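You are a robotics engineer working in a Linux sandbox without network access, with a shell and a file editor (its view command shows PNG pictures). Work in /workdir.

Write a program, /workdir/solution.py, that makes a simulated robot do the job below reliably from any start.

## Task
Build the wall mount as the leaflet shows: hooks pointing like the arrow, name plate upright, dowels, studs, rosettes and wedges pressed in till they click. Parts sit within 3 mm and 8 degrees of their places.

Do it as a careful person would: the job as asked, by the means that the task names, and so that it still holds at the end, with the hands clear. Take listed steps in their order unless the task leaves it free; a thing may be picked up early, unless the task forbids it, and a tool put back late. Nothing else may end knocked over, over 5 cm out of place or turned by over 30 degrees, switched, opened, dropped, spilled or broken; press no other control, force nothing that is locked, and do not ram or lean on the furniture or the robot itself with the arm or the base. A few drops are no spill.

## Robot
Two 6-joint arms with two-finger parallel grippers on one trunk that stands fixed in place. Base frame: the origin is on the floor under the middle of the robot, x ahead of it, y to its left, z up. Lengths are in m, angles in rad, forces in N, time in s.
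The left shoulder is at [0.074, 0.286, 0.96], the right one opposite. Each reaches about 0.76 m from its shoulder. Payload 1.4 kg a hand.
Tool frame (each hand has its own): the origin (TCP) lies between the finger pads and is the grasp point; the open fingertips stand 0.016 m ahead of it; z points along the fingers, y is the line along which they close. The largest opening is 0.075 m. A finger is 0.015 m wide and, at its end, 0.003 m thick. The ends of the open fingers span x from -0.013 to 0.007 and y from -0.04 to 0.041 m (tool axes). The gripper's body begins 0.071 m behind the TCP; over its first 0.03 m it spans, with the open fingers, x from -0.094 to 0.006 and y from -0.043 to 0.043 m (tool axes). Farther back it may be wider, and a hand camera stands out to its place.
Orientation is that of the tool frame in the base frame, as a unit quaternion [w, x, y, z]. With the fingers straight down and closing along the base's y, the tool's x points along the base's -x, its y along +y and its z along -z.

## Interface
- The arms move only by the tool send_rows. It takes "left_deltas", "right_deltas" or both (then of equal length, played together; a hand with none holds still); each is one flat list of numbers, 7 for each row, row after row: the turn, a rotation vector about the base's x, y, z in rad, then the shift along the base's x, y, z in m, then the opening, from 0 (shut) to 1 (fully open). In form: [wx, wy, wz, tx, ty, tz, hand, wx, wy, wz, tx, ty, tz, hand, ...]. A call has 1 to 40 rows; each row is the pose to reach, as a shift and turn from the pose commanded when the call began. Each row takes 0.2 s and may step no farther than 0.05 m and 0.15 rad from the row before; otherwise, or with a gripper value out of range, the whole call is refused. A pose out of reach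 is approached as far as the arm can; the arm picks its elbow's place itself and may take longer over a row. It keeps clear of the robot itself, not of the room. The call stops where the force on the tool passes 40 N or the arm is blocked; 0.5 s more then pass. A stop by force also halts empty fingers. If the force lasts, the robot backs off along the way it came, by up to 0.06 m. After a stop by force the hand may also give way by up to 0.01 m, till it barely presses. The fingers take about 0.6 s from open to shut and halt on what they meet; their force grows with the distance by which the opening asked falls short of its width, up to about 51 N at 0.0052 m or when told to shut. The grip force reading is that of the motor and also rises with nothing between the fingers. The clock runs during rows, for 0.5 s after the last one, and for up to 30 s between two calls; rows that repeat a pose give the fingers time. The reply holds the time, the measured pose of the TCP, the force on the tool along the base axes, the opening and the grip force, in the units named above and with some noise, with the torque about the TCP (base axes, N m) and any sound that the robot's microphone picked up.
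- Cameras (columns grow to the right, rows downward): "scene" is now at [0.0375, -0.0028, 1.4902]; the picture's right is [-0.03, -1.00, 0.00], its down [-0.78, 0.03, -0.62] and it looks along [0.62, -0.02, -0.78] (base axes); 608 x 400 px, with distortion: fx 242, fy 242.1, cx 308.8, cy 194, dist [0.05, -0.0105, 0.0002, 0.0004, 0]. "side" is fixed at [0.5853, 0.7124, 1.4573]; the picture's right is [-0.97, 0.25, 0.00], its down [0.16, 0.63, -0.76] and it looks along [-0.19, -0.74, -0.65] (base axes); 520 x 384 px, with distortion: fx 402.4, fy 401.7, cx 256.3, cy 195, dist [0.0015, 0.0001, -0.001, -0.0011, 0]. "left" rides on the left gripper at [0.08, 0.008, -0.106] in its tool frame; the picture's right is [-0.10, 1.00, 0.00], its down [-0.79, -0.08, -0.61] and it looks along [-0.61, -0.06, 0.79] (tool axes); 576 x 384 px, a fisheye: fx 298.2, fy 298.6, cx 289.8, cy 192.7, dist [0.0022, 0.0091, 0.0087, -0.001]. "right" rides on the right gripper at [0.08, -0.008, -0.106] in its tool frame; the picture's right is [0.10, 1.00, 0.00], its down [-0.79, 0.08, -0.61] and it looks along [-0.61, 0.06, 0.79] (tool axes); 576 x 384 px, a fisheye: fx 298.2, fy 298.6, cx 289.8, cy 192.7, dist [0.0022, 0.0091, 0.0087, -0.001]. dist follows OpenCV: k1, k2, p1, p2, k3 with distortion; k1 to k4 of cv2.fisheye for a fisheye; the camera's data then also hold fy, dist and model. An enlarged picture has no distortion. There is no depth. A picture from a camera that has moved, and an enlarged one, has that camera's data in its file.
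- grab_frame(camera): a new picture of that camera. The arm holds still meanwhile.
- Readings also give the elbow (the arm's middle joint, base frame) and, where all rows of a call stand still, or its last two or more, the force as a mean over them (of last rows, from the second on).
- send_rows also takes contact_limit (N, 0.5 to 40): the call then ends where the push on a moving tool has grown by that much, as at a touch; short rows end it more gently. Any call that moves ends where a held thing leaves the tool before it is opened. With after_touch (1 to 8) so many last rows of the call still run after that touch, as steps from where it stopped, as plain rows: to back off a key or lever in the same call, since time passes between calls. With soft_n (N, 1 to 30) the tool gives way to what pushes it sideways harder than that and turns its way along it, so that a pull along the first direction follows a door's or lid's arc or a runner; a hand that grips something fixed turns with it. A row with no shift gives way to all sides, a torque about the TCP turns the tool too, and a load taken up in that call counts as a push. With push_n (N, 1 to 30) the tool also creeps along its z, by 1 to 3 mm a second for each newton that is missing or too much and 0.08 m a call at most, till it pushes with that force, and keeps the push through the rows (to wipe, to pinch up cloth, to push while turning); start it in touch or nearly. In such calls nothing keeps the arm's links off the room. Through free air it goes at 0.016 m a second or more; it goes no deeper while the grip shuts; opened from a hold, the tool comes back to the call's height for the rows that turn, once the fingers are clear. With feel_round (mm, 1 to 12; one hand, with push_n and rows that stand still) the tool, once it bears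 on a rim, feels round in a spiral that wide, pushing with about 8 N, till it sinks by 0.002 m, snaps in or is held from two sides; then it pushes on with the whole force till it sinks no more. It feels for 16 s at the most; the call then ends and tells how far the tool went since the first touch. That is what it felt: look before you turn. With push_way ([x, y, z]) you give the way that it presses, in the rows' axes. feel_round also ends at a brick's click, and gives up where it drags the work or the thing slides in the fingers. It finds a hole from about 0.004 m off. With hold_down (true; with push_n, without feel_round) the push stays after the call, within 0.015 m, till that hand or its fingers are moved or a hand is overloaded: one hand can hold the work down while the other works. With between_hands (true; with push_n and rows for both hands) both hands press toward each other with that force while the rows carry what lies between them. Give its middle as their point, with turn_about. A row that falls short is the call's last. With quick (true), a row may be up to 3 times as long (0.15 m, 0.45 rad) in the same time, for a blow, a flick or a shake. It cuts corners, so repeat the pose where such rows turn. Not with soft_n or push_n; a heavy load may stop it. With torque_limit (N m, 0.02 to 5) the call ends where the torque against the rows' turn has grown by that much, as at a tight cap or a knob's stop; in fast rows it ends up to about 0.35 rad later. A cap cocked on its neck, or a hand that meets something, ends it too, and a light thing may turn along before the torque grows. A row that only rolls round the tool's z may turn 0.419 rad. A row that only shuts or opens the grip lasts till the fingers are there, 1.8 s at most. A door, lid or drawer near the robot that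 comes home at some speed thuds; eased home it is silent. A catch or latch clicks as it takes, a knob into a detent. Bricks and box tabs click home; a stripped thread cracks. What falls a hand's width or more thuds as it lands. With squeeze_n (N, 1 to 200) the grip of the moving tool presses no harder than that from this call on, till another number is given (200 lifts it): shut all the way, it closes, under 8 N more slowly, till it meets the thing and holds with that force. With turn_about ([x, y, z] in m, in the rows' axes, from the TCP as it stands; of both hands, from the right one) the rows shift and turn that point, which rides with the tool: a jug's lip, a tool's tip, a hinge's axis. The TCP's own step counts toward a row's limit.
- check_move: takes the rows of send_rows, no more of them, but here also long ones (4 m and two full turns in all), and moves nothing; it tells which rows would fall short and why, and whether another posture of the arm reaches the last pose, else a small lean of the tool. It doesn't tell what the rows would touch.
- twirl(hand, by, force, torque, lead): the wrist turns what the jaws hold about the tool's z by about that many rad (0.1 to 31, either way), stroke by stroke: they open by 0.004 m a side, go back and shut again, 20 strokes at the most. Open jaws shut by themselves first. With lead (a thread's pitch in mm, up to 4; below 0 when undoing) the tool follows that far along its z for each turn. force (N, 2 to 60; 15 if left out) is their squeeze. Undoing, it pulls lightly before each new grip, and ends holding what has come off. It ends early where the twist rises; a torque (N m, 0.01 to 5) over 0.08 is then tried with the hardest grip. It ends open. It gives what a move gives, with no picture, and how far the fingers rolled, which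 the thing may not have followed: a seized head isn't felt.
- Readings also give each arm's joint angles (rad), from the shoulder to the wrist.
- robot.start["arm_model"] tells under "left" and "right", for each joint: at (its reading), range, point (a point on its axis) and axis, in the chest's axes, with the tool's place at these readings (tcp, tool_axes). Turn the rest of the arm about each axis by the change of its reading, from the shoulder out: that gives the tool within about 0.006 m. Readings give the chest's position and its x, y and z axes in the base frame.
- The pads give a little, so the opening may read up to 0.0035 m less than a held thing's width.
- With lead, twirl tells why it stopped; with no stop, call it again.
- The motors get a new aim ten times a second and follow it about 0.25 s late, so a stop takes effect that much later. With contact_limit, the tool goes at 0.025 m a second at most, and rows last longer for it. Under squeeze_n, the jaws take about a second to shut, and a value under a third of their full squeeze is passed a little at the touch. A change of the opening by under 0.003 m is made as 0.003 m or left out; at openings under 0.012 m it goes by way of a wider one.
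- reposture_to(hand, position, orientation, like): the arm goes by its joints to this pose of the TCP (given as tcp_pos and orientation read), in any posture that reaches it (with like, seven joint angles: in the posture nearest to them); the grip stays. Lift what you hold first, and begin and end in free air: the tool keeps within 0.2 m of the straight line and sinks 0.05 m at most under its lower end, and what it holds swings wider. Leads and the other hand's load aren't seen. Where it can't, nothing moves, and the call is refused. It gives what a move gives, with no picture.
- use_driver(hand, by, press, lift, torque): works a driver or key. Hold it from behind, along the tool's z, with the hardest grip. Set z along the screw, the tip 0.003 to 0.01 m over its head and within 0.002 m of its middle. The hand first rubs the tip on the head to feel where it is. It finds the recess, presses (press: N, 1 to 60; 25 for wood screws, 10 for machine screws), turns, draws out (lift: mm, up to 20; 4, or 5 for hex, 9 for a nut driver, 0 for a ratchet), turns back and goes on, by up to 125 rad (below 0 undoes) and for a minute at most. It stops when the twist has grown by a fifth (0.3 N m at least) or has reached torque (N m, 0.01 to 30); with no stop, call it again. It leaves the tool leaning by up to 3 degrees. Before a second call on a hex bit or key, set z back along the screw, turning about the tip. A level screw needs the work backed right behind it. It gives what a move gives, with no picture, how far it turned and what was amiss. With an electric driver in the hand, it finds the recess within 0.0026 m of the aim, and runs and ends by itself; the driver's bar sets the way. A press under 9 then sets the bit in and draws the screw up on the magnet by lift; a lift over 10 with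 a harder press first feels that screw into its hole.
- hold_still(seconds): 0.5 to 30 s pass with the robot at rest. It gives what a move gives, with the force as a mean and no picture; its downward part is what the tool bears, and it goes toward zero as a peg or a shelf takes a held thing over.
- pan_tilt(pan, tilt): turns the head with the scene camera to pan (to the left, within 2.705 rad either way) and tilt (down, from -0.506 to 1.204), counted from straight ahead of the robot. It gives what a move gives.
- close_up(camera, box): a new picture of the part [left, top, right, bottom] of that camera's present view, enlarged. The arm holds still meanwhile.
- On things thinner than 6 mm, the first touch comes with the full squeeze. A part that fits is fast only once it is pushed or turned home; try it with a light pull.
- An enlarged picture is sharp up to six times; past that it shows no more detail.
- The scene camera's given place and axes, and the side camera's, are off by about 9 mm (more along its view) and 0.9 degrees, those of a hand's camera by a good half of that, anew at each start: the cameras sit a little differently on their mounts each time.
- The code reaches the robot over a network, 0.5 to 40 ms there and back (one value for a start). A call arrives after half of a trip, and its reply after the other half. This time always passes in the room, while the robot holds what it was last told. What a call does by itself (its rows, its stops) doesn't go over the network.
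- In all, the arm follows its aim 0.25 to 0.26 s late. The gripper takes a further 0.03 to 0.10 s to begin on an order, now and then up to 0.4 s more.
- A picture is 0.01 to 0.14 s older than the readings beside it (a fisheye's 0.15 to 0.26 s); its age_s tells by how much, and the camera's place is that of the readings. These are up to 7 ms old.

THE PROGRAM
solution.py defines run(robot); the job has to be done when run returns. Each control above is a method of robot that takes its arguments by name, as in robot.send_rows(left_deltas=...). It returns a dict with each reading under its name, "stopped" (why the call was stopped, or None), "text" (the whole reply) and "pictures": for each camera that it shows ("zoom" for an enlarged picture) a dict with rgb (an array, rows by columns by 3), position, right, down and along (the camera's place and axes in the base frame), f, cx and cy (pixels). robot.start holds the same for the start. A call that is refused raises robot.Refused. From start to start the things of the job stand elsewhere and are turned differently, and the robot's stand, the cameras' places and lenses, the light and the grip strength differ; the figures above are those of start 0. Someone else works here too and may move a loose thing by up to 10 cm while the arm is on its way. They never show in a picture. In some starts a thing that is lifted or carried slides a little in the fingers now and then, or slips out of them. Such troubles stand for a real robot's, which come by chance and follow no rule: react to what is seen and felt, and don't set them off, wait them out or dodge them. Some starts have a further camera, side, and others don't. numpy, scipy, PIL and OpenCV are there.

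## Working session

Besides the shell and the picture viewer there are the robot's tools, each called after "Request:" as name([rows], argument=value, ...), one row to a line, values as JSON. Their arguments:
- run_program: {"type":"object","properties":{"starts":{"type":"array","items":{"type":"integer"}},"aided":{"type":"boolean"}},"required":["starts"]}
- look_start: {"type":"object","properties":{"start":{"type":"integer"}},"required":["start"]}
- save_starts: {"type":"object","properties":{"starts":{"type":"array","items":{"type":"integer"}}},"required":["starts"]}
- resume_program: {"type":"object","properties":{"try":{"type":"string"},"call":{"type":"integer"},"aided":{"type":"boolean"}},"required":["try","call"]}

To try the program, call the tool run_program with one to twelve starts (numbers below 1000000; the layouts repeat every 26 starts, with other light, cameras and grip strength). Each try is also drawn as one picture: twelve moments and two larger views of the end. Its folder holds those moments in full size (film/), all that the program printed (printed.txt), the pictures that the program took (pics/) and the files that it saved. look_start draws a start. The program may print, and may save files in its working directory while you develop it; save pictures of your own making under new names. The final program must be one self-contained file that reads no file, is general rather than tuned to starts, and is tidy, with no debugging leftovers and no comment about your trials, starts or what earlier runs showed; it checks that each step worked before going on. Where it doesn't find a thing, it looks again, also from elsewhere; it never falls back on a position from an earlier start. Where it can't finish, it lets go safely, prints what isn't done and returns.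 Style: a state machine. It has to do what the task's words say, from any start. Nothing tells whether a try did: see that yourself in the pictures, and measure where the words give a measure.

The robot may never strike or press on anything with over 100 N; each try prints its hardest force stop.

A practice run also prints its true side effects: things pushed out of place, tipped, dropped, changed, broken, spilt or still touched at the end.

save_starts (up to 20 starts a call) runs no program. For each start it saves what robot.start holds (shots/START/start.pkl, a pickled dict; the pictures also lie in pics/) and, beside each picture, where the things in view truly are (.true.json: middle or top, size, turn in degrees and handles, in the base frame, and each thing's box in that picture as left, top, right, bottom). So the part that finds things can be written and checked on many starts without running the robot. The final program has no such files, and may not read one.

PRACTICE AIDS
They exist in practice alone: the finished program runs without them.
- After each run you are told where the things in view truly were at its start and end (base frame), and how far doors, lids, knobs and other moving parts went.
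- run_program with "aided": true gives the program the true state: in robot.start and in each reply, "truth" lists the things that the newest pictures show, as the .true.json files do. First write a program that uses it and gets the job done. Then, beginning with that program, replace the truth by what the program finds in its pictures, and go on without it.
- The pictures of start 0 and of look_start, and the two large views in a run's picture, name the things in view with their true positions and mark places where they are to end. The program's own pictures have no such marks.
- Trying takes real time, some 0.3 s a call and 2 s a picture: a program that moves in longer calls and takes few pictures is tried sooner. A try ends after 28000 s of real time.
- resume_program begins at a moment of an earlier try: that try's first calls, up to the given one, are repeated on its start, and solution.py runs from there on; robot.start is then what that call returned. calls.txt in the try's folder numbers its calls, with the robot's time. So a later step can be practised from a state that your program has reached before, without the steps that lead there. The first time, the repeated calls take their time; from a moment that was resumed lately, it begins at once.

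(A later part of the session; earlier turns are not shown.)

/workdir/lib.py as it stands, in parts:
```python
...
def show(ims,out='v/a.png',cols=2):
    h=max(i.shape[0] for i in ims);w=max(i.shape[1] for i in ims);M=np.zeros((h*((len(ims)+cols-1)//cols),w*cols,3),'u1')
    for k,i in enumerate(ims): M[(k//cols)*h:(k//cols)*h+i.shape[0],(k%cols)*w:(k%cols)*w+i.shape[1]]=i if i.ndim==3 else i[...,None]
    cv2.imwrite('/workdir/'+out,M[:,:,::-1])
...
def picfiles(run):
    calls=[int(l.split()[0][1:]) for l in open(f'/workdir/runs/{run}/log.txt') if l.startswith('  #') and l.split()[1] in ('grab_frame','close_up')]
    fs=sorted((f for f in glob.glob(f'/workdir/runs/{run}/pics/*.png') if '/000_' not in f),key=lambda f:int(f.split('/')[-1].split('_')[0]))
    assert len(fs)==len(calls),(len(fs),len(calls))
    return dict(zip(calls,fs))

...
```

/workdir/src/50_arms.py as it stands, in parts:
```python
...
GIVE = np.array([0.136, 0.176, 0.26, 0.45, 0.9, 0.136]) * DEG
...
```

Request:
run_program(starts=[52,54,60,66,58,61,97])

```text
start 52: the program ran to its end; ended at 1143 s after 802 calls; force stops 0; side effects: none; picture: runs/018_start52/film.png
truly, at the start (base frame, m): walnut batten middle [0.518, 0.193, 0.758], turned -90.0 degrees; pine hook middle [0.358, 0.364, 0.786], turned -55.0 degrees; pine hook middle [0.497, 0.325, 0.786], turned -58.0 degrees; walnut batten middle [0.518, -0.297, 0.758], turned -90.0 degrees; pine hook middle [0.364, 0.168, 0.786], turned -72.0 degrees; pine hook middle [0.59, 0.335, 0.786], turned 18.0 degrees; name plate middle [0.374, -0.039, 0.755], turned 25.0 degrees; maple dowel middle [0.45, -0.339, 0.768], turned -96.0 degrees; maple dowel middle [0.344, -0.1, 0.768], turned -69.0 degrees; maple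 dowel middle [0.666, -0.447, 0.757], turned -142.0 degrees; maple dowel middle [0.592, -0.398, 0.768], turned -117.0 degrees; red wedge middle [0.393, -0.43, 0.769], turned -90.0 degrees; red wedge middle [0.463, -0.43, 0.769], turned -90.0 degrees; red wedge middle [0.533, -0.43, 0.769], turned -90.0 degrees; red wedge middle [0.603, -0.43, 0.769], turned -90.0 degrees; brass stud middle [0.552, 0.329, 0.766], turned -36.0 degrees
truly, at the end (base frame, m): walnut batten middle [0.539, 0.022, 0.777], turned -90.0 degrees; pine hook middle [0.591, 0.022, 0.805], turned -90.0 degrees; pine hook middle [0.509, 0.022, 0.805], turned -90.0 degrees; walnut batten middle [0.539, -0.127, 0.777], turned -90.0 degrees; pine hook middle [0.592, -0.127, 0.805], turned -90.0 degrees; pine hook middle [0.51, -0.127, 0.805], turned -90.0 degrees; name plate middle [0.539, -0.052, 0.774], turned -90.0 degrees; maple dowel middle [0.46, -0.128, 0.774], turned 143.0 degrees; maple dowel middle [0.617, 0.023, 0.774], turned -130.0 degrees; maple dowel middle [0.618, -0.127, 0.774], turned -173.0 degrees; maple dowel middle [0.459, 0.022, 0.774], turned 79.0 degrees; red wedge middle [0.485, 0.022, 0.788], turned -90.0 degrees; red wedge middle [0.486, -0.128, 0.788], turned -90.0 degrees; red wedge middle [0.567, 0.023, 0.788], turned -90.0 degrees; red wedge middle [0.568, -0.127, 0.788], turned -90.0 degrees; brass stud middle [0.539, -0.021, 0.775], turned -80.0 degrees
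Done. said 2 calls 801 1763 s

start 54: the program ran to its end; ended at 1219 s after 877 calls; force stops 0; side effects: none; picture: runs/018_start54/film.png
truly, at the start (base frame, m): walnut batten middle [0.518, 0.293, 0.758], turned -90.0 degrees; pine hook middle [0.347, 0.14, 0.786], turned -9.0 degrees; pine hook middle [0.346, 0.397, 0.786], turned 159.0 degrees; walnut batten middle [0.518, -0.197, 0.758], turned -90.0 degrees; pine hook middle [0.533, 0.512, 0.749], turned 164.0 degrees; pine hook middle [0.622, 0.449, 0.786], turned 107.0 degrees; name plate middle [0.34, 0.307, 0.755], turned -77.0 degrees; maple dowel middle [0.367, -0.312, 0.768], turned 35.0 degrees; maple dowel middle [0.536, -0.241, 0.768], turned -66.0 degrees; maple dowel middle [0.319, -0.365, 0.746], turned 91.0 degrees; maple dowel middle [0.679, -0.205, 0.757], turned -10.0 degrees; red wedge middle [0.393, -0.33, 0.769], turned -90.0 degrees; red wedge middle [0.463, -0.33, 0.769], turned -90.0 degrees; red wedge middle [0.533, -0.33, 0.769], turned -90.0 degrees; red wedge middle [0.603, -0.33, 0.769], turned -90.0 degrees; brass stud middle [0.475, 0.374, 0.766], turned 107.0 degrees
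truly, at the end (base frame, m): walnut batten middle [0.539, 0.122, 0.777], turned -90.0 degrees; pine hook middle [0.592, -0.027, 0.805], turned -90.0 degrees; pine hook middle [0.592, 0.122, 0.805], turned -90.0 degrees; walnut batten middle [0.539, -0.027, 0.777], turned -90.0 degrees; pine hook middle [0.51, -0.027, 0.805], turned -90.0 degrees; pine hook middle [0.51, 0.122, 0.805], turned -90.0 degrees; name plate middle [0.539, 0.048, 0.774], turned -90.0 degrees; maple dowel middle [0.618, 0.123, 0.774], turned 87.0 degrees; maple dowel middle [0.46, -0.027, 0.774], turned 144.0 degrees; maple dowel middle [0.46, 0.122, 0.775], turned 176.0 degrees; maple dowel middle [0.618, -0.027, 0.774], turned 4.0 degrees; red wedge middle [0.486, 0.123, 0.788], turned -90.0 degrees; red wedge middle [0.486, -0.027, 0.788], turned -90.0 degrees; red wedge middle [0.568, -0.027, 0.788], turned -90.0 degrees; red wedge middle [0.568, 0.123, 0.788], turned -90.0 degrees; brass stud middle [0.539, 0.017, 0.775], turned -14.0 degrees
Done. said 0 calls 876 1885 s

start 60: the program ran to its end; ended at 1424 s after 947 calls; force stops 0; side effects: none; picture: runs/018_start60/film.png
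truly, at the start (base frame, m): walnut batten middle [0.568, 0.343, 0.758], turned -90.0 degrees; pine hook middle [0.66, 0.486, 0.786], turned 25.0 degrees; pine hook middle [0.443, 0.311, 0.786], turned 3.0 degrees; walnut batten middle [0.568, -0.147, 0.758], turned -90.0 degrees; pine hook middle [0.547, 0.457, 0.786], turned 1.0 degrees; pine hook middle [0.399, 0.48, 0.786], turned -93.0 degrees; name plate middle [0.421, 0.13, 0.755], turned -176.0 degrees; maple dowel middle [0.457, -0.239, 0.768], turned 160.0 degrees; maple dowel middle [0.434, -0.315, 0.768], turned -129.0 degrees; maple dowel middle [0.683, -0.301, 0.768], turned 71.0 degrees; maple dowel middle [0.692, -0.147, 0.768], turned 174.0 degrees; red wedge middle [0.443, -0.28, 0.769], turned -90.0 degrees; red wedge middle [0.513, -0.28, 0.769], turned -90.0 degrees; red wedge middle [0.583, -0.28, 0.769], turned -90.0 degrees; red wedge middle [0.653, -0.28, 0.769], turned -90.0 degrees; brass stud middle [0.402, -0.012, 0.766], turned -6.0 degrees
truly, at the end (base frame, m): walnut batten middle [0.589, 0.174, 0.777], turned -90.0 degrees; pine hook middle [0.561, 0.023, 0.805], turned -90.0 degrees; pine hook middle [0.642, 0.175, 0.805], turned -89.0 degrees; walnut batten middle [0.59, 0.023, 0.777], turned -90.0 degrees; pine hook middle [0.559, 0.173, 0.805], turned -90.0 degrees; pine hook middle [0.643, 0.023, 0.805], turned -90.0 degrees; name plate middle [0.589, 0.099, 0.774], turned -91.0 degrees; maple dowel middle [0.668, 0.174, 0.774], turned -169.0 degrees; maple dowel middle [0.669, 0.024, 0.774], turned -115.0 degrees; maple dowel middle [0.51, 0.173, 0.774], turned 104.0 degrees; maple dowel middle [0.51, 0.023, 0.774], turned 138.0 degrees; red wedge middle [0.536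, 0.023, 0.788], turned -90.0 degrees; red wedge middle [0.623, 0.063, 0.774], turned -172.0 degrees; red wedge middle [0.536, 0.173, 0.788], turned -89.0 degrees; red wedge middle [0.618, 0.174, 0.788], turned -89.0 degrees; brass stud middle [0.589, 0.13, 0.775], turned 26.0 degrees
Not done: 1 x wedge said 7 calls 946 2089 s

start 66: the program ran to its end; ended at 1146 s after 808 calls; force stops 0; side effects: none; picture: runs/018_start66/film.png
truly, at the start (base frame, m): walnut batten middle [0.468, 0.293, 0.758], turned -90.0 degrees; pine hook middle [0.457, 0.4, 0.786], turned 138.0 degrees; pine hook middle [0.402, 0.401, 0.786], turned -25.0 degrees; walnut batten middle [0.468, -0.197, 0.758], turned -90.0 degrees; pine hook middle [0.316, 0.342, 0.786], turned -14.0 degrees; pine hook middle [0.332, 0.247, 0.786], turned 76.0 degrees; name plate middle [0.279, -0.033, 0.751], turned 90.0 degrees; maple dowel middle [0.451, -0.243, 0.768], turned -154.0 degrees; maple dowel middle [0.39, -0.243, 0.768], turned -105.0 degrees; maple dowel middle [0.314, -0.337, 0.768], turned -31.0 degrees; maple dowel middle [0.636, -0.225, 0.757], turned -172.0 degrees; red wedge middle [0.343, -0.33, 0.769], turned -90.0 degrees; red wedge middle [0.413, -0.33, 0.769], turned -90.0 degrees; red wedge middle [0.483, -0.33, 0.769], turned -90.0 degrees; red wedge middle [0.553, -0.33, 0.769], turned -90.0 degrees; brass stud middle [0.369, 0.057, 0.766], turned -156.0 degrees
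truly, at the end (base frame, m): walnut batten middle [0.488, 0.123, 0.777], turned -90.0 degrees; pine hook middle [0.459, -0.027, 0.805], turned -90.0 degrees; pine hook middle [0.459, 0.124, 0.805], turned -90.0 degrees; walnut batten middle [0.488, -0.027, 0.777], turned -90.0 degrees; pine hook middle [0.541, -0.027, 0.805], turned -90.0 degrees; pine hook middle [0.541, 0.123, 0.805], turned -91.0 degrees; name plate middle [0.488, 0.048, 0.774], turned -90.0 degrees; maple dowel middle [0.409, 0.123, 0.774], turned 57.0 degrees; maple dowel middle [0.567, 0.123, 0.774], turned -119.0 degrees; maple dowel middle [0.409, -0.027, 0.774], turned -168.0 degrees; maple dowel middle [0.567, -0.027, 0.774], turned 129.0 degrees; red wedge middle [0.517, 0.123, 0.788], turned -91.0 degrees; red wedge middle [0.435, 0.123, 0.788], turned -90.0 degrees; red wedge middle [0.435, -0.027, 0.788], turned -90.0 degrees; red wedge middle [0.517, -0.027, 0.788], turned -90.0 degrees; brass stud middle [0.488, 0.079, 0.775], turned -95.0 degrees
Done. said 0 calls 807 1764 s

start 58: the program ran to its end; ended at 1195 s after 829 calls; force stops 0; side effects: none; picture: runs/018_start58/film.png
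truly, at the start (base frame, m): walnut batten middle [0.418, 0.293, 0.758], turned -90.0 degrees; pine hook middle [0.49, 0.46, 0.786], turned 84.0 degrees; pine hook middle [0.517, 0.414, 0.786], turned -48.0 degrees; walnut batten middle [0.418, -0.197, 0.758], turned -90.0 degrees; pine hook middle [0.363, 0.436, 0.786], turned -145.0 degrees; pine hook middle [0.397, 0.357, 0.786], turned 152.0 degrees; name plate middle [0.261, 0.082, 0.755], turned -2.0 degrees; maple dowel middle [0.323, -0.382, 0.757], turned -29.0 degrees; maple dowel middle [0.568, -0.325, 0.757], turned -156.0 degrees; maple dowel middle [0.378, -0.291, 0.768], turned 22.0 degrees; maple dowel middle [0.588, -0.134, 0.746], turned 95.0 degrees; red wedge middle [0.293, -0.33, 0.769], turned -90.0 degrees; red wedge middle [0.363, -0.33, 0.769], turned -90.0 degrees; red wedge middle [0.433, -0.33, 0.769], turned -90.0 degrees; red wedge middle [0.503, -0.33, 0.769], turned -90.0 degrees; brass stud middle [0.231, -0.049, 0.755], turned 66.0 degrees
truly, at the end (base frame, m): walnut batten middle [0.439, 0.123, 0.777], turned -90.0 degrees; pine hook middle [0.408, -0.028, 0.805], turned -90.0 degrees; pine hook middle [0.409, 0.122, 0.805], turned -90.0 degrees; walnut batten middle [0.438, -0.028, 0.777], turned -90.0 degrees; pine hook middle [0.491, -0.028, 0.805], turned -89.0 degrees; pine hook middle [0.491, 0.123, 0.805], turned -90.0 degrees; name plate middle [0.438, 0.048, 0.774], turned -90.0 degrees; maple dowel middle [0.518, 0.122, 0.774], turned 61.0 degrees; maple dowel middle [0.359, -0.027, 0.774], turned -96.0 degrees; maple dowel middle [0.517, -0.028, 0.774], turned -157.0 degrees; maple dowel middle [0.36, 0.123, 0.774], turned -91.0 degrees; red wedge middle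 [0.467, 0.123, 0.788], turned -90.0 degrees; red wedge middle [0.385, 0.123, 0.788], turned -90.0 degrees; red wedge middle [0.385, -0.027, 0.788], turned -90.0 degrees; red wedge middle [0.467, -0.027, 0.788], turned -89.0 degrees; brass stud middle [0.438, 0.017, 0.775], turned -174.0 degrees
Done. said 2 calls 828 1823 s

start 61: the program ran to its end; ended at 1297 s after 873 calls; force stops 0; side effects: wm hook2 on the floor; picture: runs/018_start61/film.png
truly, at the start (base frame, m): walnut batten middle [0.568, 0.293, 0.758], turned -90.0 degrees; pine hook middle [0.553, 0.396, 0.786], turned 64.0 degrees; pine hook middle [0.611, 0.363, 0.786], turned -90.0 degrees; walnut batten middle [0.568, -0.197, 0.758], turned -90.0 degrees; pine hook middle [0.525, 0.517, 0.749], turned -126.0 degrees; pine hook middle [0.637, 0.468, 0.786], turned -14.0 degrees; name plate middle [0.4, 0.046, 0.755], turned -29.0 degrees; maple dowel middle [0.379, -0.248, 0.757], turned 108.0 degrees; maple dowel middle [0.411, -0.336, 0.768], turned 122.0 degrees; maple dowel middle [0.617, -0.298, 0.768], turned 53.0 degrees; maple dowel middle [0.719, -0.184, 0.757], turned -162.0 degrees; red wedge middle [0.443, -0.33, 0.769], turned -90.0 degrees; red wedge middle [0.513, -0.33, 0.769], turned -90.0 degrees; red wedge middle [0.583, -0.33, 0.769], turned -90.0 degrees; red wedge middle [0.653, -0.33, 0.769], turned -90.0 degrees; brass stud middle [0.449, 0.325, 0.766], turned 53.0 degrees
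truly, at the end (base frame, m): walnut batten middle [0.589, 0.124, 0.777], turned -90.0 degrees; pine hook middle [0.56, 0.124, 0.805], turned -90.0 degrees; pine hook middle [0.642, 0.123, 0.805], turned -90.0 degrees; walnut batten middle [0.588, -0.027, 0.777], turned -90.0 degrees; pine hook middle [0.175, -0.27, 0.009], turned -12.0 degrees; pine hook middle [0.641, -0.027, 0.805], turned -90.0 degrees; name plate middle [0.588, 0.048, 0.774], turned -90.0 degrees; maple dowel middle [0.668, 0.123, 0.774], turned 167.0 degrees; maple dowel middle [0.509, -0.027, 0.774], turned -42.0 degrees; maple dowel middle [0.51, 0.123, 0.774], turned 67.0 degrees; maple dowel middle [0.667, -0.027, 0.774], turned -148.0 degrees; red wedge middle [0.535, -0.027, 0.788], turned -90.0 degrees; red wedge middle [0.535, 0.123, 0.788], turned -90.0 degrees; red wedge middle [0.444, -0.331, 0.769], turned -90.0 degrees; red wedge middle [0.617, -0.027, 0.789], turned -90.0 degrees; brass stud middle [0.588, 0.079, 0.775], turned 7.0 degrees
Not done: 2 x wedge said 5 calls 872 1987 s

start 97: the program ran to its end; ended at 1122 s after 778 calls; force stops 0; side effects: none; picture: runs/018_start97/film.png
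truly, at the start (base frame, m): walnut batten middle [0.518, 0.243, 0.758], turned -90.0 degrees; pine hook middle [0.417, 0.416, 0.786], turned -94.0 degrees; pine hook middle [0.383, 0.204, 0.786], turned 19.0 degrees; walnut batten middle [0.518, -0.247, 0.758], turned -90.0 degrees; pine hook middle [0.606, 0.382, 0.786], turned -145.0 degrees; pine hook middle [0.39, 0.263, 0.786], turned 69.0 degrees; name plate middle [0.342, -0.014, 0.755], turned -96.0 degrees; maple dowel middle [0.402, -0.105, 0.768], turned 152.0 degrees; maple dowel middle [0.483, -0.344, 0.768], turned 104.0 degrees; maple dowel middle [0.385, -0.21, 0.768], turned 70.0 degrees; maple dowel middle [0.68, -0.302, 0.757], turned 133.0 degrees; red wedge middle [0.393, -0.38, 0.769], turned -90.0 degrees; red wedge middle [0.463, -0.38, 0.769], turned -90.0 degrees; red wedge middle [0.533, -0.38, 0.769], turned -90.0 degrees; red wedge middle [0.603, -0.38, 0.769], turned -90.0 degrees; brass stud middle [0.42, 0.129, 0.766], turned -100.0 degrees
truly, at the end (base frame, m): walnut batten middle [0.539, 0.073, 0.777], turned -89.0 degrees; pine hook middle [0.509, 0.072, 0.805], turned -89.0 degrees; pine hook middle [0.592, -0.077, 0.805], turned -89.0 degrees; walnut batten middle [0.539, -0.077, 0.777], turned -89.0 degrees; pine hook middle [0.511, -0.078, 0.805], turned -90.0 degrees; pine hook middle [0.591, 0.073, 0.805], turned -90.0 degrees; name plate middle [0.539, -0.002, 0.774], turned -89.0 degrees; maple dowel middle [0.617, 0.073, 0.774], turned 122.0 degrees; maple dowel middle [0.618, -0.077, 0.774], turned 180.0 degrees; maple dowel middle [0.46, -0.078, 0.774], turned 54.0 degrees; maple dowel middle [0.459, 0.072, 0.774], turned 148.0 degrees; red wedge middle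 [0.485, 0.073, 0.788], turned -89.0 degrees; red wedge middle [0.486, -0.077, 0.788], turned -89.0 degrees; red wedge middle [0.567, 0.073, 0.788], turned -90.0 degrees; red wedge middle [0.568, -0.077, 0.788], turned -89.0 degrees; brass stud middle [0.539, 0.029, 0.775], turned 170.0 degrees
Done. said 0 calls 777 1765 s
```

```bash
cd /workdir && cat > tr <<'EOF'
#!/bin/bash
# tr RUN: troubles of all starts of a run
for d in /workdir/runs/${1}_start*; do echo "--- ${d##*/}"; W=${W:-170} /workdir/lg ${d##*/} '/^==/{s=$2" "$3} /^SAY|GIVE|CRASH|BLOCKED|release at|INJECT/{print NR,s,$0}'; done
EOF
chmod +x tr; sed -i 's|ls -d /workdir/runs/${1}\* \| tail -1|ls -d /workdir/runs/${1} /workdir/runs/${1}* 2>/dev/null \| head -1|' lg; ./tr 018
```

```text
--- 018_start52
95 CARRY dowel SAY carry: the right hand did not get through: stopped in row 7 (right hand): the held thing left the tool; the commanded pose is now the measured one
97 RECOVER dowel SAY The dowel has left the fingers.
450 ALIGN hook release at [-37.6  75.   19. ] +14/0 True
668 FINISH None SAY Done.
--- 018_start54
75 ENTER dowel BLOCKED
84 ENTER dowel BLOCKED
95 ENTER dowel BLOCKED
176 ALIGN dowel release at [-79.  75.   6.] -30/75 True
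188 ENTER dowel BLOCKED
731 FINISH None SAY Done.
--- 018_start58
76 ENTER dowel BLOCKED
216 ALIGN batten SAY align: the hand or the batten met something on the way down
218 RECOVER batten release at [ 58. 242.  14.] +1/0 False
520 CHECK hook SAY The hook is off its place.
696 FINISH None SAY Done.
--- 018_start60
45 ENTER dowel BLOCKED
246 CHECK plate SAY The plate is off its place.
330 APPROACH rosette SAY The rosette is not where it was taken to be.
415 ENTER rosette BLOCKED
605 CARRY wedge SAY carry: the right hand did not get through: stopped in row 21 (right hand): the held thing left the tool; the commanded pose is now the measured one
607 RECOVER wedge SAY The wedge has left the fingers.
742 DRAG wedge SAY No hand can take the wedge as it lies.
758 DRAG wedge SAY No hand can take the wedge as it lies.
776 DRAG wedge SAY No hand can take the wedge as it lies.
790 PLAN wedge GIVE UP wedge
807 FINISH None SAY Not done: 1 x wedge
--- 018_start61
47 ENTER dowel BLOCKED
227 PUSH plate SAY push: the plate stops short
229 RECOVER plate release at [-100. -230.    0.] +50/-30 False
647 CHECK wedge SAY The wedge is not where it was taken to be.
658 CHECK wedge SAY The wedge is not where it was taken to be.
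666 CHECK wedge SAY The wedge is not where it was taken to be.
690 ALIGN wedge SAY align: the hand or the wedge met something on the way down
692 RECOVER wedge release at [-145. -378.    0.] +41/0 False
732 PLAN hook GIVE UP wedge
751 FINISH None SAY Not done: 2 x wedge
--- 018_start66
342 ENTER rosette BLOCKED
350 ENTER rosette BLOCKED
358 ENTER rosette BLOCKED
674 FINISH None SAY Done.
--- 018_start97
240 ENTER stud BLOCKED
251 ENTER stud BLOCKED
264 ENTER stud BLOCKED
651 FINISH None SAY Done.
```

```bash
cd /workdir && W=190 ./lg 018_start61 'NR>=470 && NR<=670'
```

```text
placed hook [0.0 0.0 0.3 | 0.0 0.0 0.0] home True
== SURVEY hook 1239 s, cpu 108, 462 MB
tray at [0.4 0.1 0.0 | -0.0 -0.0 -0.0] 0.704
== PLAN None 1247 s, cpu 110, 462 MB
route hook 1.326 [(0, [-38.0, 75.0, 19.0], 1.0)]
plan left 1.326 width 40.0 ('+30/64', 7.0, array([-27.5, 345.4,   0.1])) ('+30/-90', 7.0, array([-37.6,  75. ,  19. ])) grip [ 8.     2.732 58.732]
== APPROACH hook 1247 s, cpu 110, 462 MB
refit hook [-0.5 -0.3 0.4 | -0.1 -0.1 0.2] 0.68 at [-28.  345.1   0.5]
refit hook [-0.0 -0.1 0.1 | 0.2 -0.0 0.3] 0.614 at [-28.  345.    0.5]
== GRASP hook 1256 s, cpu 111, 462 MB
miss [-0.3 -0.4 1.1 | 0.1 0.2 0.2]
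== CARRY hook 1263 s, cpu 111, 462 MB
== ALIGN hook 1270 s, cpu 111, 462 MB
held [-0.1 -0.1 0.1 | 0.1 0.2 -0.1] 0.796 0.988 still at [-40.3  77.7  46.7] axis [ 0.5 -0.3]
guide batten [0.6 0.7 -0.1 | -0.6 -0.2 0.3] 195 0.622
miss [-1.8 2.2 10.7 | 0.3 0.5 -0.2]
held [-0.1 -0.1 0.1 | 0.2 -0.0 0.2] 0.816 0.989 still at [-38.9  73.5  36.8] axis [ 0. -0.]
guide batten [0.6 0.7 -0.1 | -0.6 -0.2 0.2] 198 0.632
miss [-0.4 -2.0 0.8 | 0.0 0.0 -0.4]
held [-0.1 0.0 0.1 | -0.1 0.1 -0.1] 0.812 0.988 still at [-39.2  74.7  36.8] axis [ 0. -0.]
miss [-0.8 -0.8 0.8 | 0.0 0.0 0.3]
held [-0.0 0.0 0.1 | -0.0 0.1 -0.0] 0.798 0.988 still at [-38.9  75.4  36.3] axis [-0.  -0.1]
miss [-0.4 -0.1 0.3 | 0.1 -0.0 0.3]
== ENTER hook 1287 s, cpu 113, 462 MB
held [0.3 0.1 -0.1 | -0.2 0.3 -0.2] 0.803 0.837 still at [-38.9  76.2  19.2] axis [-0.1 -0.3]
== PUSH hook 1297 s, cpu 113, 462 MB
held [0.1 -0.0 -0.0 | 0.0 0.0 0.0] 0.791 0.754 still at [-37.3  76.1  19.3] axis [0.2 0.1]
== RELEASE hook 1304 s, cpu 113, 462 MB
== CHECK hook 1306 s, cpu 113, 462 MB
refit hook [0.6 2.0 0.1 | 1.0 -0.2 0.2] 0.668 at [-37.   77.   19.3]
off by [0.6 2.0 0.3 | 1.0 -0.2 0.2]
placed hook [0.0 0.0 0.3 | 0.0 0.0 0.0] home True
== SURVEY hook 1308 s, cpu 113, 462 MB
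tray at [0.4 0.1 0.0 | -0.0 -0.0 -0.0] 0.722
== PLAN None 1315 s, cpu 115, 462 MB
route hook 2.796 [(0, [-156.0, 7.0, 0.0], 1.0), (0, [-38.0, -75.0, 19.0], 1.0)]
plan left 2.796 width 40.0 ('+30/-35', 7.0, array([-38.8, 442.8,  -1.4])) ('-60/-150', 7.0, array([-156. ,    6.9,    0. ])) grip [  8.    -12.575  61.219]
== APPROACH hook 1317 s, cpu 117, 462 MB
refit hook [-0.3 0.1 0.3 | -0.4 -0.4 -0.0] 0.618 at [-39.2 442.8  -1.1]
refit hook [0.4 -0.3 -0.2 | 0.3 0.5 0.1] 0.602 at [-38.8 442.5  -1.2]
== GRASP hook 1327 s, cpu 118, 462 MB
miss [-2.5 1.8 0.5 | -0.0 0.1 0.1]
miss [-0.2 0.5 0.5 | -0.0 0.0 0.1]
== CARRY hook 1334 s, cpu 118, 462 MB
== ALIGN hook 1341 s, cpu 118, 462 MB
held [0.3 -0.2 -0.0 | 0.1 0.1 0.2] 0.846 0.988 still at [-156.8    7.4   13.2] axis [0.3 0. ]
miss [-0.8 0.4 10.2 | -0.0 0.3 -0.1]
held [0.1 -0.0 -0.1 | 0.2 0.0 -0.0] 0.835 0.988 still at [-155.2    8.1    2.2] axis [ 0.3 -0.1]
miss [0.8 1.2 -0.8 | 0.1 0.3 0.2]
held [0.0 0.1 -0.1 | -0.1 -0.0 0.0] 0.853 0.988 still at [-156.3    7.1    3.1] axis [-0.   0.2]
miss [-0.3 0.2 0.1 | -0.2 -0.0 -0.1]
== ENTER hook 1354 s, cpu 119, 462 MB
== PUSH hook 1354 s, cpu 119, 462 MB
held [-0.0 0.1 -0.0 | -0.1 -0.0 0.0] 0.824 0.988 still at [-155.7    6.9   -0. ] axis [-0.2  0.1]
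== RELEASE hook 1361 s, cpu 120, 462 MB
== CHECK hook 1363 s, cpu 120, 462 MB
refit hook [-0.6 -0.2 0.0 | -0.3 0.2 -0.2] 0.716 at [-156.2    6.7    0. ]
== SURVEY hook 1365 s, cpu 120, 462 MB
tray at [0.4 0.1 0.0 | -0.0 -0.0 -0.0] 0.719
== PLAN None 1373 s, cpu 122, 462 MB
route hook 1.297 [(0, [-38.0, -75.0, 19.0], 1.0)]
plan left 1.297 width 19.0 ('+35/-60', 7.0, array([-156.2,    6.7,    0. ])) ('+35/-0', 7.0, array([-37.6, -75. ,  19. ])) grip [-4.303  0.    47.247]
== APPROACH hook 1373 s, cpu 122, 462 MB
refit hook [1.4 -1.2 -0.8 | -0.2 -0.5 0.8] 0.619 at [-154.8    5.5   -0.8]
refit hook [-0.1 0.3 0.6 | -0.5 -0.2 -0.6] 0.714 at [-154.9    5.8   -0.3]
== GRASP hook 1384 s, cpu 123, 462 MB
miss [-0.1 -0.2 1.6 | 0.1 0.3 -0.0]
miss [-1.0 1.2 0.3 | 0.2 0.5 -0.1]
miss [-0.6 -0.7 -0.3 | 0.2 0.1 -0.2]
== CARRY hook 1399 s, cpu 124, 462 MB
== ALIGN hook 1405 s, cpu 124, 462 MB
held [-0.3 0.1 -0.4 | 0.1 0.8 0.3] 0.639 0.986 still at [-38.2 -74.2  47.9] axis [ 0.5 -0.3]
guide batten [0.2 -0.1 -0.2 | -0.4 -0.1 -0.0] 133 0.813
miss [0.7 0.9 11.9 | 0.3 0.5 -0.4]
held [0.1 -0.0 -0.1 | 0.0 0.6 0.1] 0.553 0.985 still at [-41.  -76.5  35.9] axis [0.9 0.1]
guide batten [0.6 -0.2 -0.2 | -0.4 -0.1 -0.1] 129 0.836
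miss [-2.5 -1.4 -0.1 | -0.1 0.9 -0.1]
held [0.0 -0.0 -0.1 | 0.0 0.2 0.1] 0.486 0.985 still at [-39.1 -75.6  35.3] axis [ 0.4 -0. ]
miss [-0.6 -0.4 -0.7 | 0.0 0.4 -0.1]
== ENTER hook 1419 s, cpu 125, 462 MB
  slid? (2,) [-0.0 -0.0 -0.0 | -0.0 0.0 0.0] 0.496 ('[-9.4 -0.4 2.7 | -0.7 14.9 -0.0]', 0.43)
held [0.0 -0.0 -0.0 | 0.0 0.0 -0.0] 0.496 0.64 moved at [-37.8 -75.3  20.1] axis [0.2 0.1]
== PUSH hook 1425 s, cpu 126, 462 MB
held [0.0 -0.0 -0.0 | -0.0 0.1 -0.0] 0.506 0.64 still at [-35.2 -75.5  20.5] axis [-0.   0.1]
== RELEASE hook 1431 s, cpu 126, 462 MB
== CHECK hook 1433 s, cpu 126, 462 MB
refit hook [0.8 -0.3 -1.5 | -0.0 -0.8 -0.1] 0.844 at [-36.8 -75.3  19.1]
off by [0.8 -0.3 0.1 | -0.0 -0.8 -0.1]
placed hook [0.0 0.0 0.1 | 0.0 0.0 0.0] home True
== SURVEY hook 1435 s, cpu 126, 462 MB
tray at [0.4 0.1 0.0 | -0.0 -0.0 -0.0] 0.724
== PLAN None 1444 s, cpu 128, 462 MB
route wedge 2.067 [(1, [-54.0, -75.0, 19.0], 1.0)]
plan right 2.067 width 18.0 ('+40/0', 7.0, array([-144.9, -378.1,    0. ])) ('+40/-0', 4.5, array([-53.5, -75. ,  19. ])) grip [-12.95   -0.     40.969]
== APPROACH wedge 1445 s, cpu 129, 462 MB
refit wedge [0.9 0.2 0.3 | 0.1 -1.4 0.1] 0.805 at [-144.  -377.9    0.3]
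refit wedge [-0.5 0.1 0.2 | 0.0 0.2 0.0] 0.9 at [-144.5 -377.9    0.5]
== GRASP wedge 1457 s, cpu 130, 462 MB
miss [-1.7 -0.1 -0.1 | -0.4 0.2 -0.3]
miss [-0.1 -0.6 0.6 | 0.2 0.3 0.0]
== CARRY wedge 1467 s, cpu 130, 462 MB
== ALIGN wedge 1474 s, cpu 131, 462 MB
held [0.3 0.6 -0.3 | -0.8 0.6 0.4] 0.819 0.987 moved at [-59.7 -74.5  48.3] axis [ 0.9 -0.8]
guide batten [0.9 -0.4 -0.2 | -0.4 -0.1 -0.0] 134 0.824
miss [-6.4 0.9 12.3 | 0.8 0.9 0.3]
  slid? (2,) [-0.1 -0.0 0.0 | -0.0 0.0 -0.3] 0.666 ('[-0.2 -0.0 0.0 | -0.0 0.0 -0.3]', 0.63)
held [0.1 -0.0 -0.1 | 0.2 0.0 0.2] 0.666 0.987 moved at [-54.6 -75.4  36.3] axis [0.3 0. ]
guide batten [0.9 -0.4 -0.2 | -0.4 -0.1 -0.0] 121 0.812
miss [-1.2 -0.0 0.3 | -0.0 0.3 -0.7]
held [0.0 -0.0 -0.0 | 0.3 0.1 0.0] 0.765 0.806 still at [-52.9 -75.1  36.9] axis [-0.1  0.2]
miss [0.4 0.3 0.9 | -0.2 -0.1 -0.2]
== ENTER wedge 1493 s, cpu 132, 462 MB
held hidden 0.411 at [-53.  -75.7  21.3]
== PUSH wedge 1503 s, cpu 132, 462 MB
  #708 t1004 right 15 {'contact_limit': 31} at [-64.7 -76.3  60.4] F [-2.7, 0.2, 1.7] gap 16.8/51 heard: snap
== RELEASE wedge 1517 s, cpu 132, 462 MB
placed wedge clicked
== SURVEY wedge 1520 s, cpu 132, 462 MB
tray at [0.5 0.1 0.0 | -0.0 -0.0 -0.0] 0.723
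== PLAN None 1529 s, cpu 134, 462 MB
route wedge 2.17 [(1, [-54.0, 75.0, 19.0], 1.0)]
plan right 2.17 width 18.0 ('+50/0', 7.0, array([ -74.9, -378.2,    0. ])) ('+50/-0', 4.5, array([-53.5,  75. ,  19. ])) grip [-14.183   0.     39.12 ]
== APPROACH wedge 1529 s, cpu 135, 462 MB
refit wedge [0.4 0.2 0.4 | 0.1 -1.3 -0.1] 0.834 at [ -74.5 -377.9    0.4]
refit wedge [-0.8 -0.1 0.1 | -0.0 0.4 -0.1] 0.887 at [ -75.2 -378.     0.5]
== GRASP wedge 1541 s, cpu 136, 462 MB
miss [-0.9 0.5 0.4 | 0.1 -0.2 0.1]
== CARRY wedge 1547 s, cpu 136, 462 MB
== ALIGN wedge 1556 s, cpu 136, 462 MB
held [-0.1 0.2 0.1 | -0.4 0.1 0.0] 0.916 0.987 moved at [-59.8  76.1  48.9] axis [ 0.2 -0.5]
guide batten [0.8 0.4 -0.1 | -0.6 -0.2 -0.3] 112 0.799
guide hook [-0.1 1.5 0.3 | 0.0 0.0 -0.5] 17 0.374
miss [-6.4 0.5 12.9 | 0.5 0.2 1.2]
held [0.0 0.0 -0.0 | 0.1 0.3 0.0] 0.831 0.987 moved at [-54.8  76.1  34.6] axis [0.6 0.1]
guide batten [0.8 0.6 -0.1 | -0.6 -0.2 -0.2] 81 0.787
miss [-1.3 0.3 -1.4 | -0.1 0.6 -0.5]
held [-0.0 0.0 0.1 | -0.1 0.1 -0.1] 0.876 0.927 still at [-54.1  75.6  34. ] axis [0.4 0.3]
miss [-0.7 -0.2 -2.0 | -0.3 0.4 0.1]
== ENTER wedge 1573 s, cpu 138, 462 MB
held [-0.0 -0.0 0.0 | 0.1 -0.0 0.0] 0.956 0.483 moved at [-53.2  75.4  26.1] axis [0.1 0.1]
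== PUSH wedge 1579 s, cpu 138, 462 MB
  #738 t1048 right 15 {'contact_limit': 31} at [-67.5  74.3  59.4] F [-1.0, -0.4, -0.2] gap 16.8/51 heard: snap
== RELEASE wedge 1595 s, cpu 138, 462 MB
placed wedge clicked
== SURVEY wedge 1598 s, cpu 138, 462 MB
tray at [0.5 0.1 0.0 | -0.0 -0.0 -0.0] 0.722
== PLAN None 1610 s, cpu 140, 462 MB
route wedge 4.277 [(1, [28.0, -75.0, 28.0], 1.0)]
route wedge 4.276 [(1, [28.0, -75.0, 28.0], 1.0)]
route wedge 4.277 [(1, [28.0, -75.0, 28.0], 1.0)]
route wedge 4.276 [(1, [28.0, -75.0, 28.0], 1.0)]
plan right 4.276 width 18.0 ('+40/0', 7.0, array([  65.3, -378.2,    0. ])) ('+40/-0', 4.5, array([ 28.5, -75. ,  28. ])) grip [-12.95    0.     40.969]
== APPROACH wedge 1613 s, cpu 143, 462 MB
refit wedge [0.1 0.2 0.4 | 0.1 -1.4 -0.0] 0.689 at [  65.4 -377.9    0.4]
refit wedge [-0.3 -0.0 0.2 | 0.1 -0.1 0.0] 0.895 at [  65.1 -377.9    0.6]
== GRASP wedge 1627 s, cpu 144, 462 MB
miss [0.1 -0.6 1.9 | -0.2 -0.3 -0.1]
miss [-1.3 0.3 0.1 | 0.1 0.2 0.0]
== CARRY wedge 1638 s, cpu 145, 462 MB
== ALIGN wedge 1644 s, cpu 145, 462 MB
held [-0.1 0.3 -0.2 | -0.5 0.4 -0.1] 0.882 0.986 moved at [ 21.9 -75.5  77.4] axis [ 0.  -0.3]
miss [-6.7 -0.0 41.4 | 0.3 0.0 0.8]
held hidden 0.0 at [ 27.7 -75.   37.4]
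miss [-1.0 0.5 1.4 | 0.3 0.1 0.0]
held hidden 0.0 at [ 28.1 -75.7  35.6]
miss [-0.6 -0.3 -0.4 | -0.2 0.1 -0.0]
== ENTER wedge 1657 s, cpu 146, 462 MB
held hidden 0.0 at [ 28.4 -75.8  26.3]
== PUSH wedge 1664 s, cpu 146, 462 MB
held hidden 0.0 at [ 28.2 -76.   24.4]
== RELEASE wedge 1672 s, cpu 146, 462 MB
== PRESS wedge 1675 s, cpu 146, 462 MB
press right +28/83 [ 17.791 -73.183  69.904]
miss [1.2 -3.3 2.2 | 0.1 -0.1 -0.3]
miss [0.7 0.1 0.5 | 0.1 0.1 -0.3]
== CHECK wedge 1760 s, cpu 147, 462 MB
refit wedge [0.3 -0.1 -0.2 | 0.1 -0.1 -0.2] 0.051 at [ 28.8 -75.1  24.2]
SAY The wedge is not where it was taken to be.
confirm wedge [  -4.737 -378.091   18.   ] None False
== SURVEY wedge 1766 s, cpu 151, 462 MB
tray at [0.5 0.1 0.0 | -0.0 -0.0 -0.0] 0.766
found wedge 0.941 [-47.  -58.   50.5] [0. 0. 1.] 90.054
== PLAN None 1783 s, cpu 154, 462 MB
== EXAMINE wedge 1783 s, cpu 154, 462 MB
examine right +20/30 [-56.961 -63.791 126.11 ]
  #788 t1149 right 27  at [-57.4 -62.4 127.2] F [-2.8, -1.8, -0.3] gap 75.0/0 heard: thud, thud
== CHECK wedge 1791 s, cpu 154, 462 MB
refit wedge [-7.1 -7.9 -0.0 | 0.6 -0.0 -0.4] 0.242 at [-54.  -65.9  32.5]
SAY The wedge is not where it was taken to be.
confirm wedge [  -4.737 -378.091   18.   ] None False
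found wedge 0.453 [ 31.5 -95.8  41.9] [-1.    0.02 -0.02] -90.738
== PLAN wedge 1800 s, cpu 160, 462 MB
== EXAMINE wedge 1800 s, cpu 160, 462 MB
examine right +30/-0 [  6.951 -95.814 114.336]
== CHECK wedge 1805 s, cpu 160, 462 MB
refit wedge [-40.7 0.7 -0.2 | 2.1 3.1 -179.0] 0.308 at [  8.8 -95.4  42.1]
SAY The wedge is not where it was taken to be.
confirm wedge [  -4.737 -378.091   18.   ] None False
== SURVEY wedge 1809 s, cpu 162, 462 MB
tray at [0.5 0.1 0.0 | -0.0 -0.0 -0.0] 0.767
found wedge 0.795 [-35.2 -58.1  41.6] [-1.   -0.01  0.01] -89.233
```

```bash
cd /workdir && awk '/^  #75[0-9] |^  #76[0-9] |^  #77[0-9] |^  #78[0-9] |^==/' runs/018_start61/log.txt | awk '/#755/{p=1} p' | head -48 | cut -c1-200; python3 exp/pics.py 400 018_start61:757 018_start61:764 018_start61:770 018_start61:772 018_start61:779 018_start61:780 018_start61:789; cat exp/pics.py
```

```text
  #755 grab_frame right
  #756 t1079 right 2  at [  51.  -378.8   41.1] F [0.3, 0.0, 0.9] gap 16.8/51
  #757 close_up right
== CARRY wedge 1638 s, cpu 145, 462 MB
  #758 t1084 right 23  at [  9.5 -75.1 118.1] F [0.2, 1.5, 1.9] gap 16.8/51
== ALIGN wedge 1644 s, cpu 145, 462 MB
  #759 grab_frame right
  #760 close_up right
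  #761 t1089 right 14 {'contact_limit': 12} at [ 15.6 -75.   78. ] F [-0.9, -0.6, 0.4] gap 16.8/50
  #762 grab_frame right
  #763 t1092 right 11 {'contact_limit': 12} at [ 15.6 -75.3  76.5] F [-0.7, 0.1, 1.3] gap 16.8/51
  #764 grab_frame right
== ENTER wedge 1657 s, cpu 146, 462 MB
  #765 t1094 right 8 {'contact_limit': 12} at [ 16.2 -75.   67.2] F [0.1, 0.1, 0.4] gap 16.8/51
  #766 grab_frame right
== PUSH wedge 1664 s, cpu 146, 462 MB
  #767 t1096 right 7 {'contact_limit': 16} at [ 16.5 -75.9  65.9] F [2.0, 1.1, -0.3] gap 16.8/51
  #768 grab_frame right
== RELEASE wedge 1672 s, cpu 146, 462 MB
  #769 t1098 right 6  at [  5.4 -76.3  75.9] F [2.4, 0.9, 0.4] gap 26.7/0
== PRESS wedge 1675 s, cpu 146, 462 MB
  #770 t1103 right 20  at [ 17.1 -74.4 102.4] F [2.8, 2.4, 0.4] gap 15.5/41
  #771 grab_frame right
  #772 t1107 right 12 {'contact_limit': 15} at [ 20.7 -73.4  80.2] F [0.0, -1.2, 0.1] gap 15.5/41
  #773 grab_frame right
  #774 t1110 right 11 {'contact_limit': 15} at [ 20.4 -69.9  78.5] F [-2.4, -1.3, -0.1] gap 15.5/41
  #775 grab_frame right
  #776 t1116 right 18 {'contact_limit': 31} at [ 21.5 -71.   68.7] F [2.6, 1.6, 0.2] gap 15.5/41
  #777 t1121 right 14 {'contact_limit': 36} at [ 20.3 -70.6  69.9] F [-2.8, -1.9, 0.6] gap 15.5/40
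  #778 t1127 right 14 {'contact_limit': 36} at [ 19.9 -70.5  68. ] F [0.7, 0.2, -1.0] gap 15.5/41
  #779 t1129 right 6  at [ 20.4 -69.8 108.2] F [0.0, -0.4, 0.2] gap 15.5/41
== CHECK wedge 1760 s, cpu 147, 462 MB
  #780 grab_frame right
  #781 close_up right
== SURVEY wedge 1766 s, cpu 151, 462 MB
  #782 t1139 right 29  at [-384.7 -463.5  283.6] F [0.6, -0.4, -0.4] gap 15.5/41
  #783 close_up scene
  #784 close_up scene
  #785 close_up scene
  #786 close_up scene
  #787 grab_frame scene
== PLAN None 1783 s, cpu 154, 462 MB
== EXAMINE wedge 1783 s, cpu 154, 462 MB
  #788 t1149 right 27  at [-57.4 -62.4 127.2] F [-2.8, -1.8, -0.3] gap 75.0/0 heard: thud, thud
== CHECK wedge 1791 s, cpu 154, 462 MB
  #789 grab_frame right
== PLAN wedge 1800 s, cpu 160, 462 MB
== EXAMINE wedge 1800 s, cpu 160, 462 MB
import glob,cv2,numpy as np,sys
# pics.py size run:call ...
S=int(sys.argv[1]);ims=[]
for a in sys.argv[2:]:
    run,c=a.split(':');f=glob.glob(f'/workdir/runs/{run}/dbg/{int(c):04d}_*.jpg')[0]
    im=cv2.imread(f);h,w=im.shape[:2];k=S/max(h,w);im=cv2.resize(im,None,fx=k,fy=k,interpolation=cv2.INTER_AREA)
    im=(255*(im/255.)**.8).astype('u1')
    M=np.zeros((S,S,3),'u1');M[:im.shape[0],:im.shape[1]]=im
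    cv2.putText(M,a,(3,14),0,.5,(0,0,255),1);ims.append(M)
n=min(len(ims),1300//S);ims+=[ims[0]*0]*(-len(ims)%n)
cv2.imwrite('/workdir/v/a.png',np.vstack([np.hstack(ims[k:k+n]) for k in range(0,len(ims),n)]))Traceback (most recent call last):
  File "/workdir/exp/pics.py", line 5, in <module>
    run,c=a.split(':');f=glob.glob(f'/workdir/runs/{run}/dbg/{int(c):04d}_*.jpg')[0]
                         ~~~~~~~~~~~~~~~~~~~~~~~~~~~~~~~~~~~~~~~~~~~~~~~~~~~~~~~~^^^
IndexError: list index out of range
```

```bash
cd /workdir && W=190 ./lg 018_start60 'NR>=592 && NR<=625 || NR>=728 && NR<=792'; ls runs/018_start60/dbg | tail -22 | tr '\n' ' '
```

```text
== PLAN None 1537 s, cpu 134, 458 MB
route wedge 2.987 [(1, [-54.0, 75.0, 19.0], 1.0)]
route wedge 7.794 [(1, [28.0, -75.0, 28.0], 1.0)]
route wedge 7.793 [(1, [28.0, -75.0, 28.0], 1.0)]
plan right 2.987 width 18.0 ('+60/0', 7.0, array([ -74.9, -378.1,    0. ])) ('+60/-0', 4.5, array([-53.5,  75. ,  19. ])) grip [-15.075   0.     37.085]
== APPROACH wedge 1537 s, cpu 134, 458 MB
refit wedge [-0.1 0.1 0.3 | 0.1 -0.7 -0.1] 0.919 at [ -75.  -378.     0.3]
refit wedge [-0.4 -0.1 0.0 | 0.1 0.1 -0.1] 0.783 at [ -75.4 -378.1    0.4]
== GRASP wedge 1549 s, cpu 135, 458 MB
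miss [0.8 0.6 1.9 | 0.0 -0.4 0.4]
miss [0.2 0.0 -0.2 | 0.0 -0.0 0.0]
== CARRY wedge 1558 s, cpu 136, 458 MB
  #718 t1041 right 28  at [-45.2  28.3 145.2] F [-1.6, -2.9, 0.1] gap 0.0/46 stopped in row 21 (right hand): the held thing left the tool; the commanded pose is now the measured one
SAY carry: the right hand did not get through: stopped in row 21 (right hand): the held thing left the tool; the commanded pose is now the measured one
== RECOVER wedge 1566 s, cpu 136, 458 MB
SAY The wedge has left the fingers.
== SURVEY wedge 1567 s, cpu 136, 458 MB
tray at [0.5 0.4 -0.0 | -0.0 0.0 0.0] 0.727
confirm wedge [ -74.917 -378.016   18.   ] -0.876 False
found wedge 1.237 [ 21.9 -34.3  28. ] [ 0.13 -0.99 -0.  ] 7.251
== PLAN None 1579 s, cpu 139, 458 MB
== EXAMINE batten 1579 s, cpu 139, 458 MB
examine left +20/-30 [ -9.214  81.641 101.513]
== CHECK batten 1584 s, cpu 140, 458 MB
refit batten [-0.2 -0.6 -0.0 | 1.0 0.1 0.4] 0.685 at [ 0.6 75.2 18.9]
off by [0.6 0.2 -0.1 | 0.4 -0.1 0.4]
placed batten [0.6 0.2 -0.1 | 0.4 -0.1 0.4] home True
== PLAN batten 1586 s, cpu 140, 458 MB
== EXAMINE hook 1586 s, cpu 140, 458 MB
examine left -10/-120 [-43.498  50.928 125.256]
== CHECK hook 1590 s, cpu 140, 458 MB
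refit hook [-0.5 -0.7 0.1 | -0.6 -0.6 -0.2] 0.715 at [-38.1  74.3  19.1]
off by [-0.5 -0.7 0.1 | -0.6 -0.6 -0.2]
placed hook [0.0 0.0 0.1 | 0.0 0.0 0.0] home True
== PUSH wedge 1862 s, cpu 167, 469 MB
held hidden 0.212 at [27.8 75.8 24.2]
== RELEASE wedge 1868 s, cpu 167, 469 MB
== PRESS wedge 1871 s, cpu 167, 469 MB
press left -11/91 [19.98  74.423 69.975]
miss [0.4 3.2 2.1 | 0.0 -0.3 0.5]
miss [-0.6 1.3 0.4 | 0.1 0.2 -0.1]
miss [-0.2 0.2 -0.6 | 0.1 0.2 -0.1]
  #857 t1255 left 17 {'contact_limit': 31} at [20.6 72.4 71.2] F [-2.4, 1.4, 0.6] gap 7.3/0 heard: snap
placed wedge clicked
== SURVEY wedge 1901 s, cpu 169, 469 MB
tray at [0.5 0.4 -0.0 | -0.0 0.0 0.0] 0.732
== PLAN None 1909 s, cpu 172, 469 MB
== DRAG wedge 1909 s, cpu 172, 469 MB
SAY No hand can take the wedge as it lies.
drag left +20/90 [ 17.471 -33.966  52.842] [28.284 28.284  0.   ]
miss [0.0 1.8 0.1 | -0.1 -0.0 0.1]
miss [-0.1 0.8 0.7 | -0.1 -0.1 0.1]
== SURVEY wedge 1937 s, cpu 177, 469 MB
tray at [0.5 0.4 -0.0 | -0.0 0.0 0.0] 0.731
== PLAN None 1945 s, cpu 179, 469 MB
== EXAMINE wedge 1945 s, cpu 180, 469 MB
examine left +30/-45 [  4.565 -16.033 100.505]
== CHECK wedge 1951 s, cpu 180, 469 MB
refit wedge [-0.7 8.1 0.5 | 3.4 3.0 -1.8] 0.506 at [19.  -7.4 28.8]
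== SURVEY wedge 1954 s, cpu 180, 469 MB
tray at [0.5 0.4 -0.0 | -0.0 0.0 0.0] 0.73
confirm wedge [ 20.568 -25.301  27.38 ] 0.473 True
== PLAN None 1964 s, cpu 183, 469 MB
== DRAG wedge 1964 s, cpu 183, 469 MB
SAY No hand can take the wedge as it lies.
drag left +21/88 [ 16.541 -24.918  52.383] [28.284 28.284  0.   ]
miss [-0.8 2.2 -0.2 | -0.1 0.1 -0.2]
miss [0.7 -0.7 0.7 | -0.3 0.0 -0.2]
miss [-0.7 -0.1 -0.1 | 0.2 -0.1 0.2]
== SURVEY wedge 1997 s, cpu 189, 469 MB
tray at [0.5 0.4 -0.0 | -0.0 0.0 0.0] 0.732
confirm wedge [ 20.568 -25.301  27.38 ] 0.433 False
== PLAN None 2005 s, cpu 191, 469 MB
== EXAMINE wedge 2005 s, cpu 191, 469 MB
examine left +30/-45 [ 3.237 -7.97  99.832]
== CHECK wedge 2011 s, cpu 192, 469 MB
refit wedge [-0.6 -0.3 -0.6 | -0.1 6.9 -0.1] 0.563 at [18.3 -7.7 28.1]
== SURVEY wedge 2015 s, cpu 192, 469 MB
tray at [0.5 0.4 -0.0 | -0.0 0.0 0.0] 0.732
confirm wedge [ 19.724 -25.607  26.6  ] 0.418 True
== PLAN None 2024 s, cpu 195, 469 MB
== DRAG wedge 2024 s, cpu 195, 469 MB
SAY No hand can take the wedge as it lies.
drag left +27/70 [ 13.935 -20.413  52.5  ] [36.955 15.307  0.   ]
miss [-0.3 3.2 0.7 | -0.2 0.2 0.2]
miss [-0.3 0.7 -0.8 | 0.2 0.0 -0.1]
== SURVEY wedge 2051 s, cpu 200, 469 MB
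tray at [0.6 0.3 -0.0 | -0.0 0.0 0.0] 0.732
confirm wedge [ 19.724 -25.607  26.6  ] -0.166 False
found wedge 1.487 [ 35.1 -34.9  22.5] [ 0.15 -0.99  0.  ] -55.242
== PLAN None 2059 s, cpu 202, 469 MB
== EXAMINE wedge 2059 s, cpu 202, 469 MB
examine left +30/-30 [ 13.917 -22.629  94.958]
== CHECK wedge 2064 s, cpu 203, 469 MB
refit wedge [-1.4 -1.2 0.1 | -0.6 -0.8 -0.5] 0.752 at [ 31.1 -18.3  22.6]
== PLAN wedge 2067 s, cpu 203, 469 MB
GIVE UP wedge
== PLAN None 2067 s, cpu 203, 469 MB
== FINISH None 2067 s, cpu 203, 469 MB
0765_refit.jpg 0768_refit.jpg 0774_grasp.jpg 0777_held.jpg 0780_held.jpg 0783_held.jpg 0794_refit.jpg 0797_refit.jpg 0805_grasp.jpg 0808_held.jpg 0811_held.jpg 0814_held.jpg 0817_held.jpg 0820_refit.jpg 0829_refit.jpg 0832_refit.jpg 0838_grasp.jpg 0841_held.jpg 0881_refit.jpg 0906_refit.jpg 0926_stock.jpg 0929_refit.jpg 
```

```bash
cd /workdir && ls runs/018_start60/dbg | sed -n '/072[0-9]\|073[0-9]\|074/p' | tr '\n' ' '; python3 exp/pics.py 420 018_start60:881 018_start60:906 018_start60:929; cat > exp/t5.py <<'EOF'
from lib import *
ims=[cv2.imread('v/a.png')[:300,:,::-1]]
f=picfiles('018_start60')
row=np.hstack([cv2.resize(cv2.imread(f[c])[:,:,::-1],(630,420)) for c in (880,928)])
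show([ims[0],row],cols=1)
EOF
./py exp/t5.py
```

```text
0725_stock.jpg 0727_refit.jpg 0730_refit.jpg 0733_refit.jpg 0737_refit.jpg 0740_refit.jpg 0744_grasp.jpg 0747_held.jpg 
```

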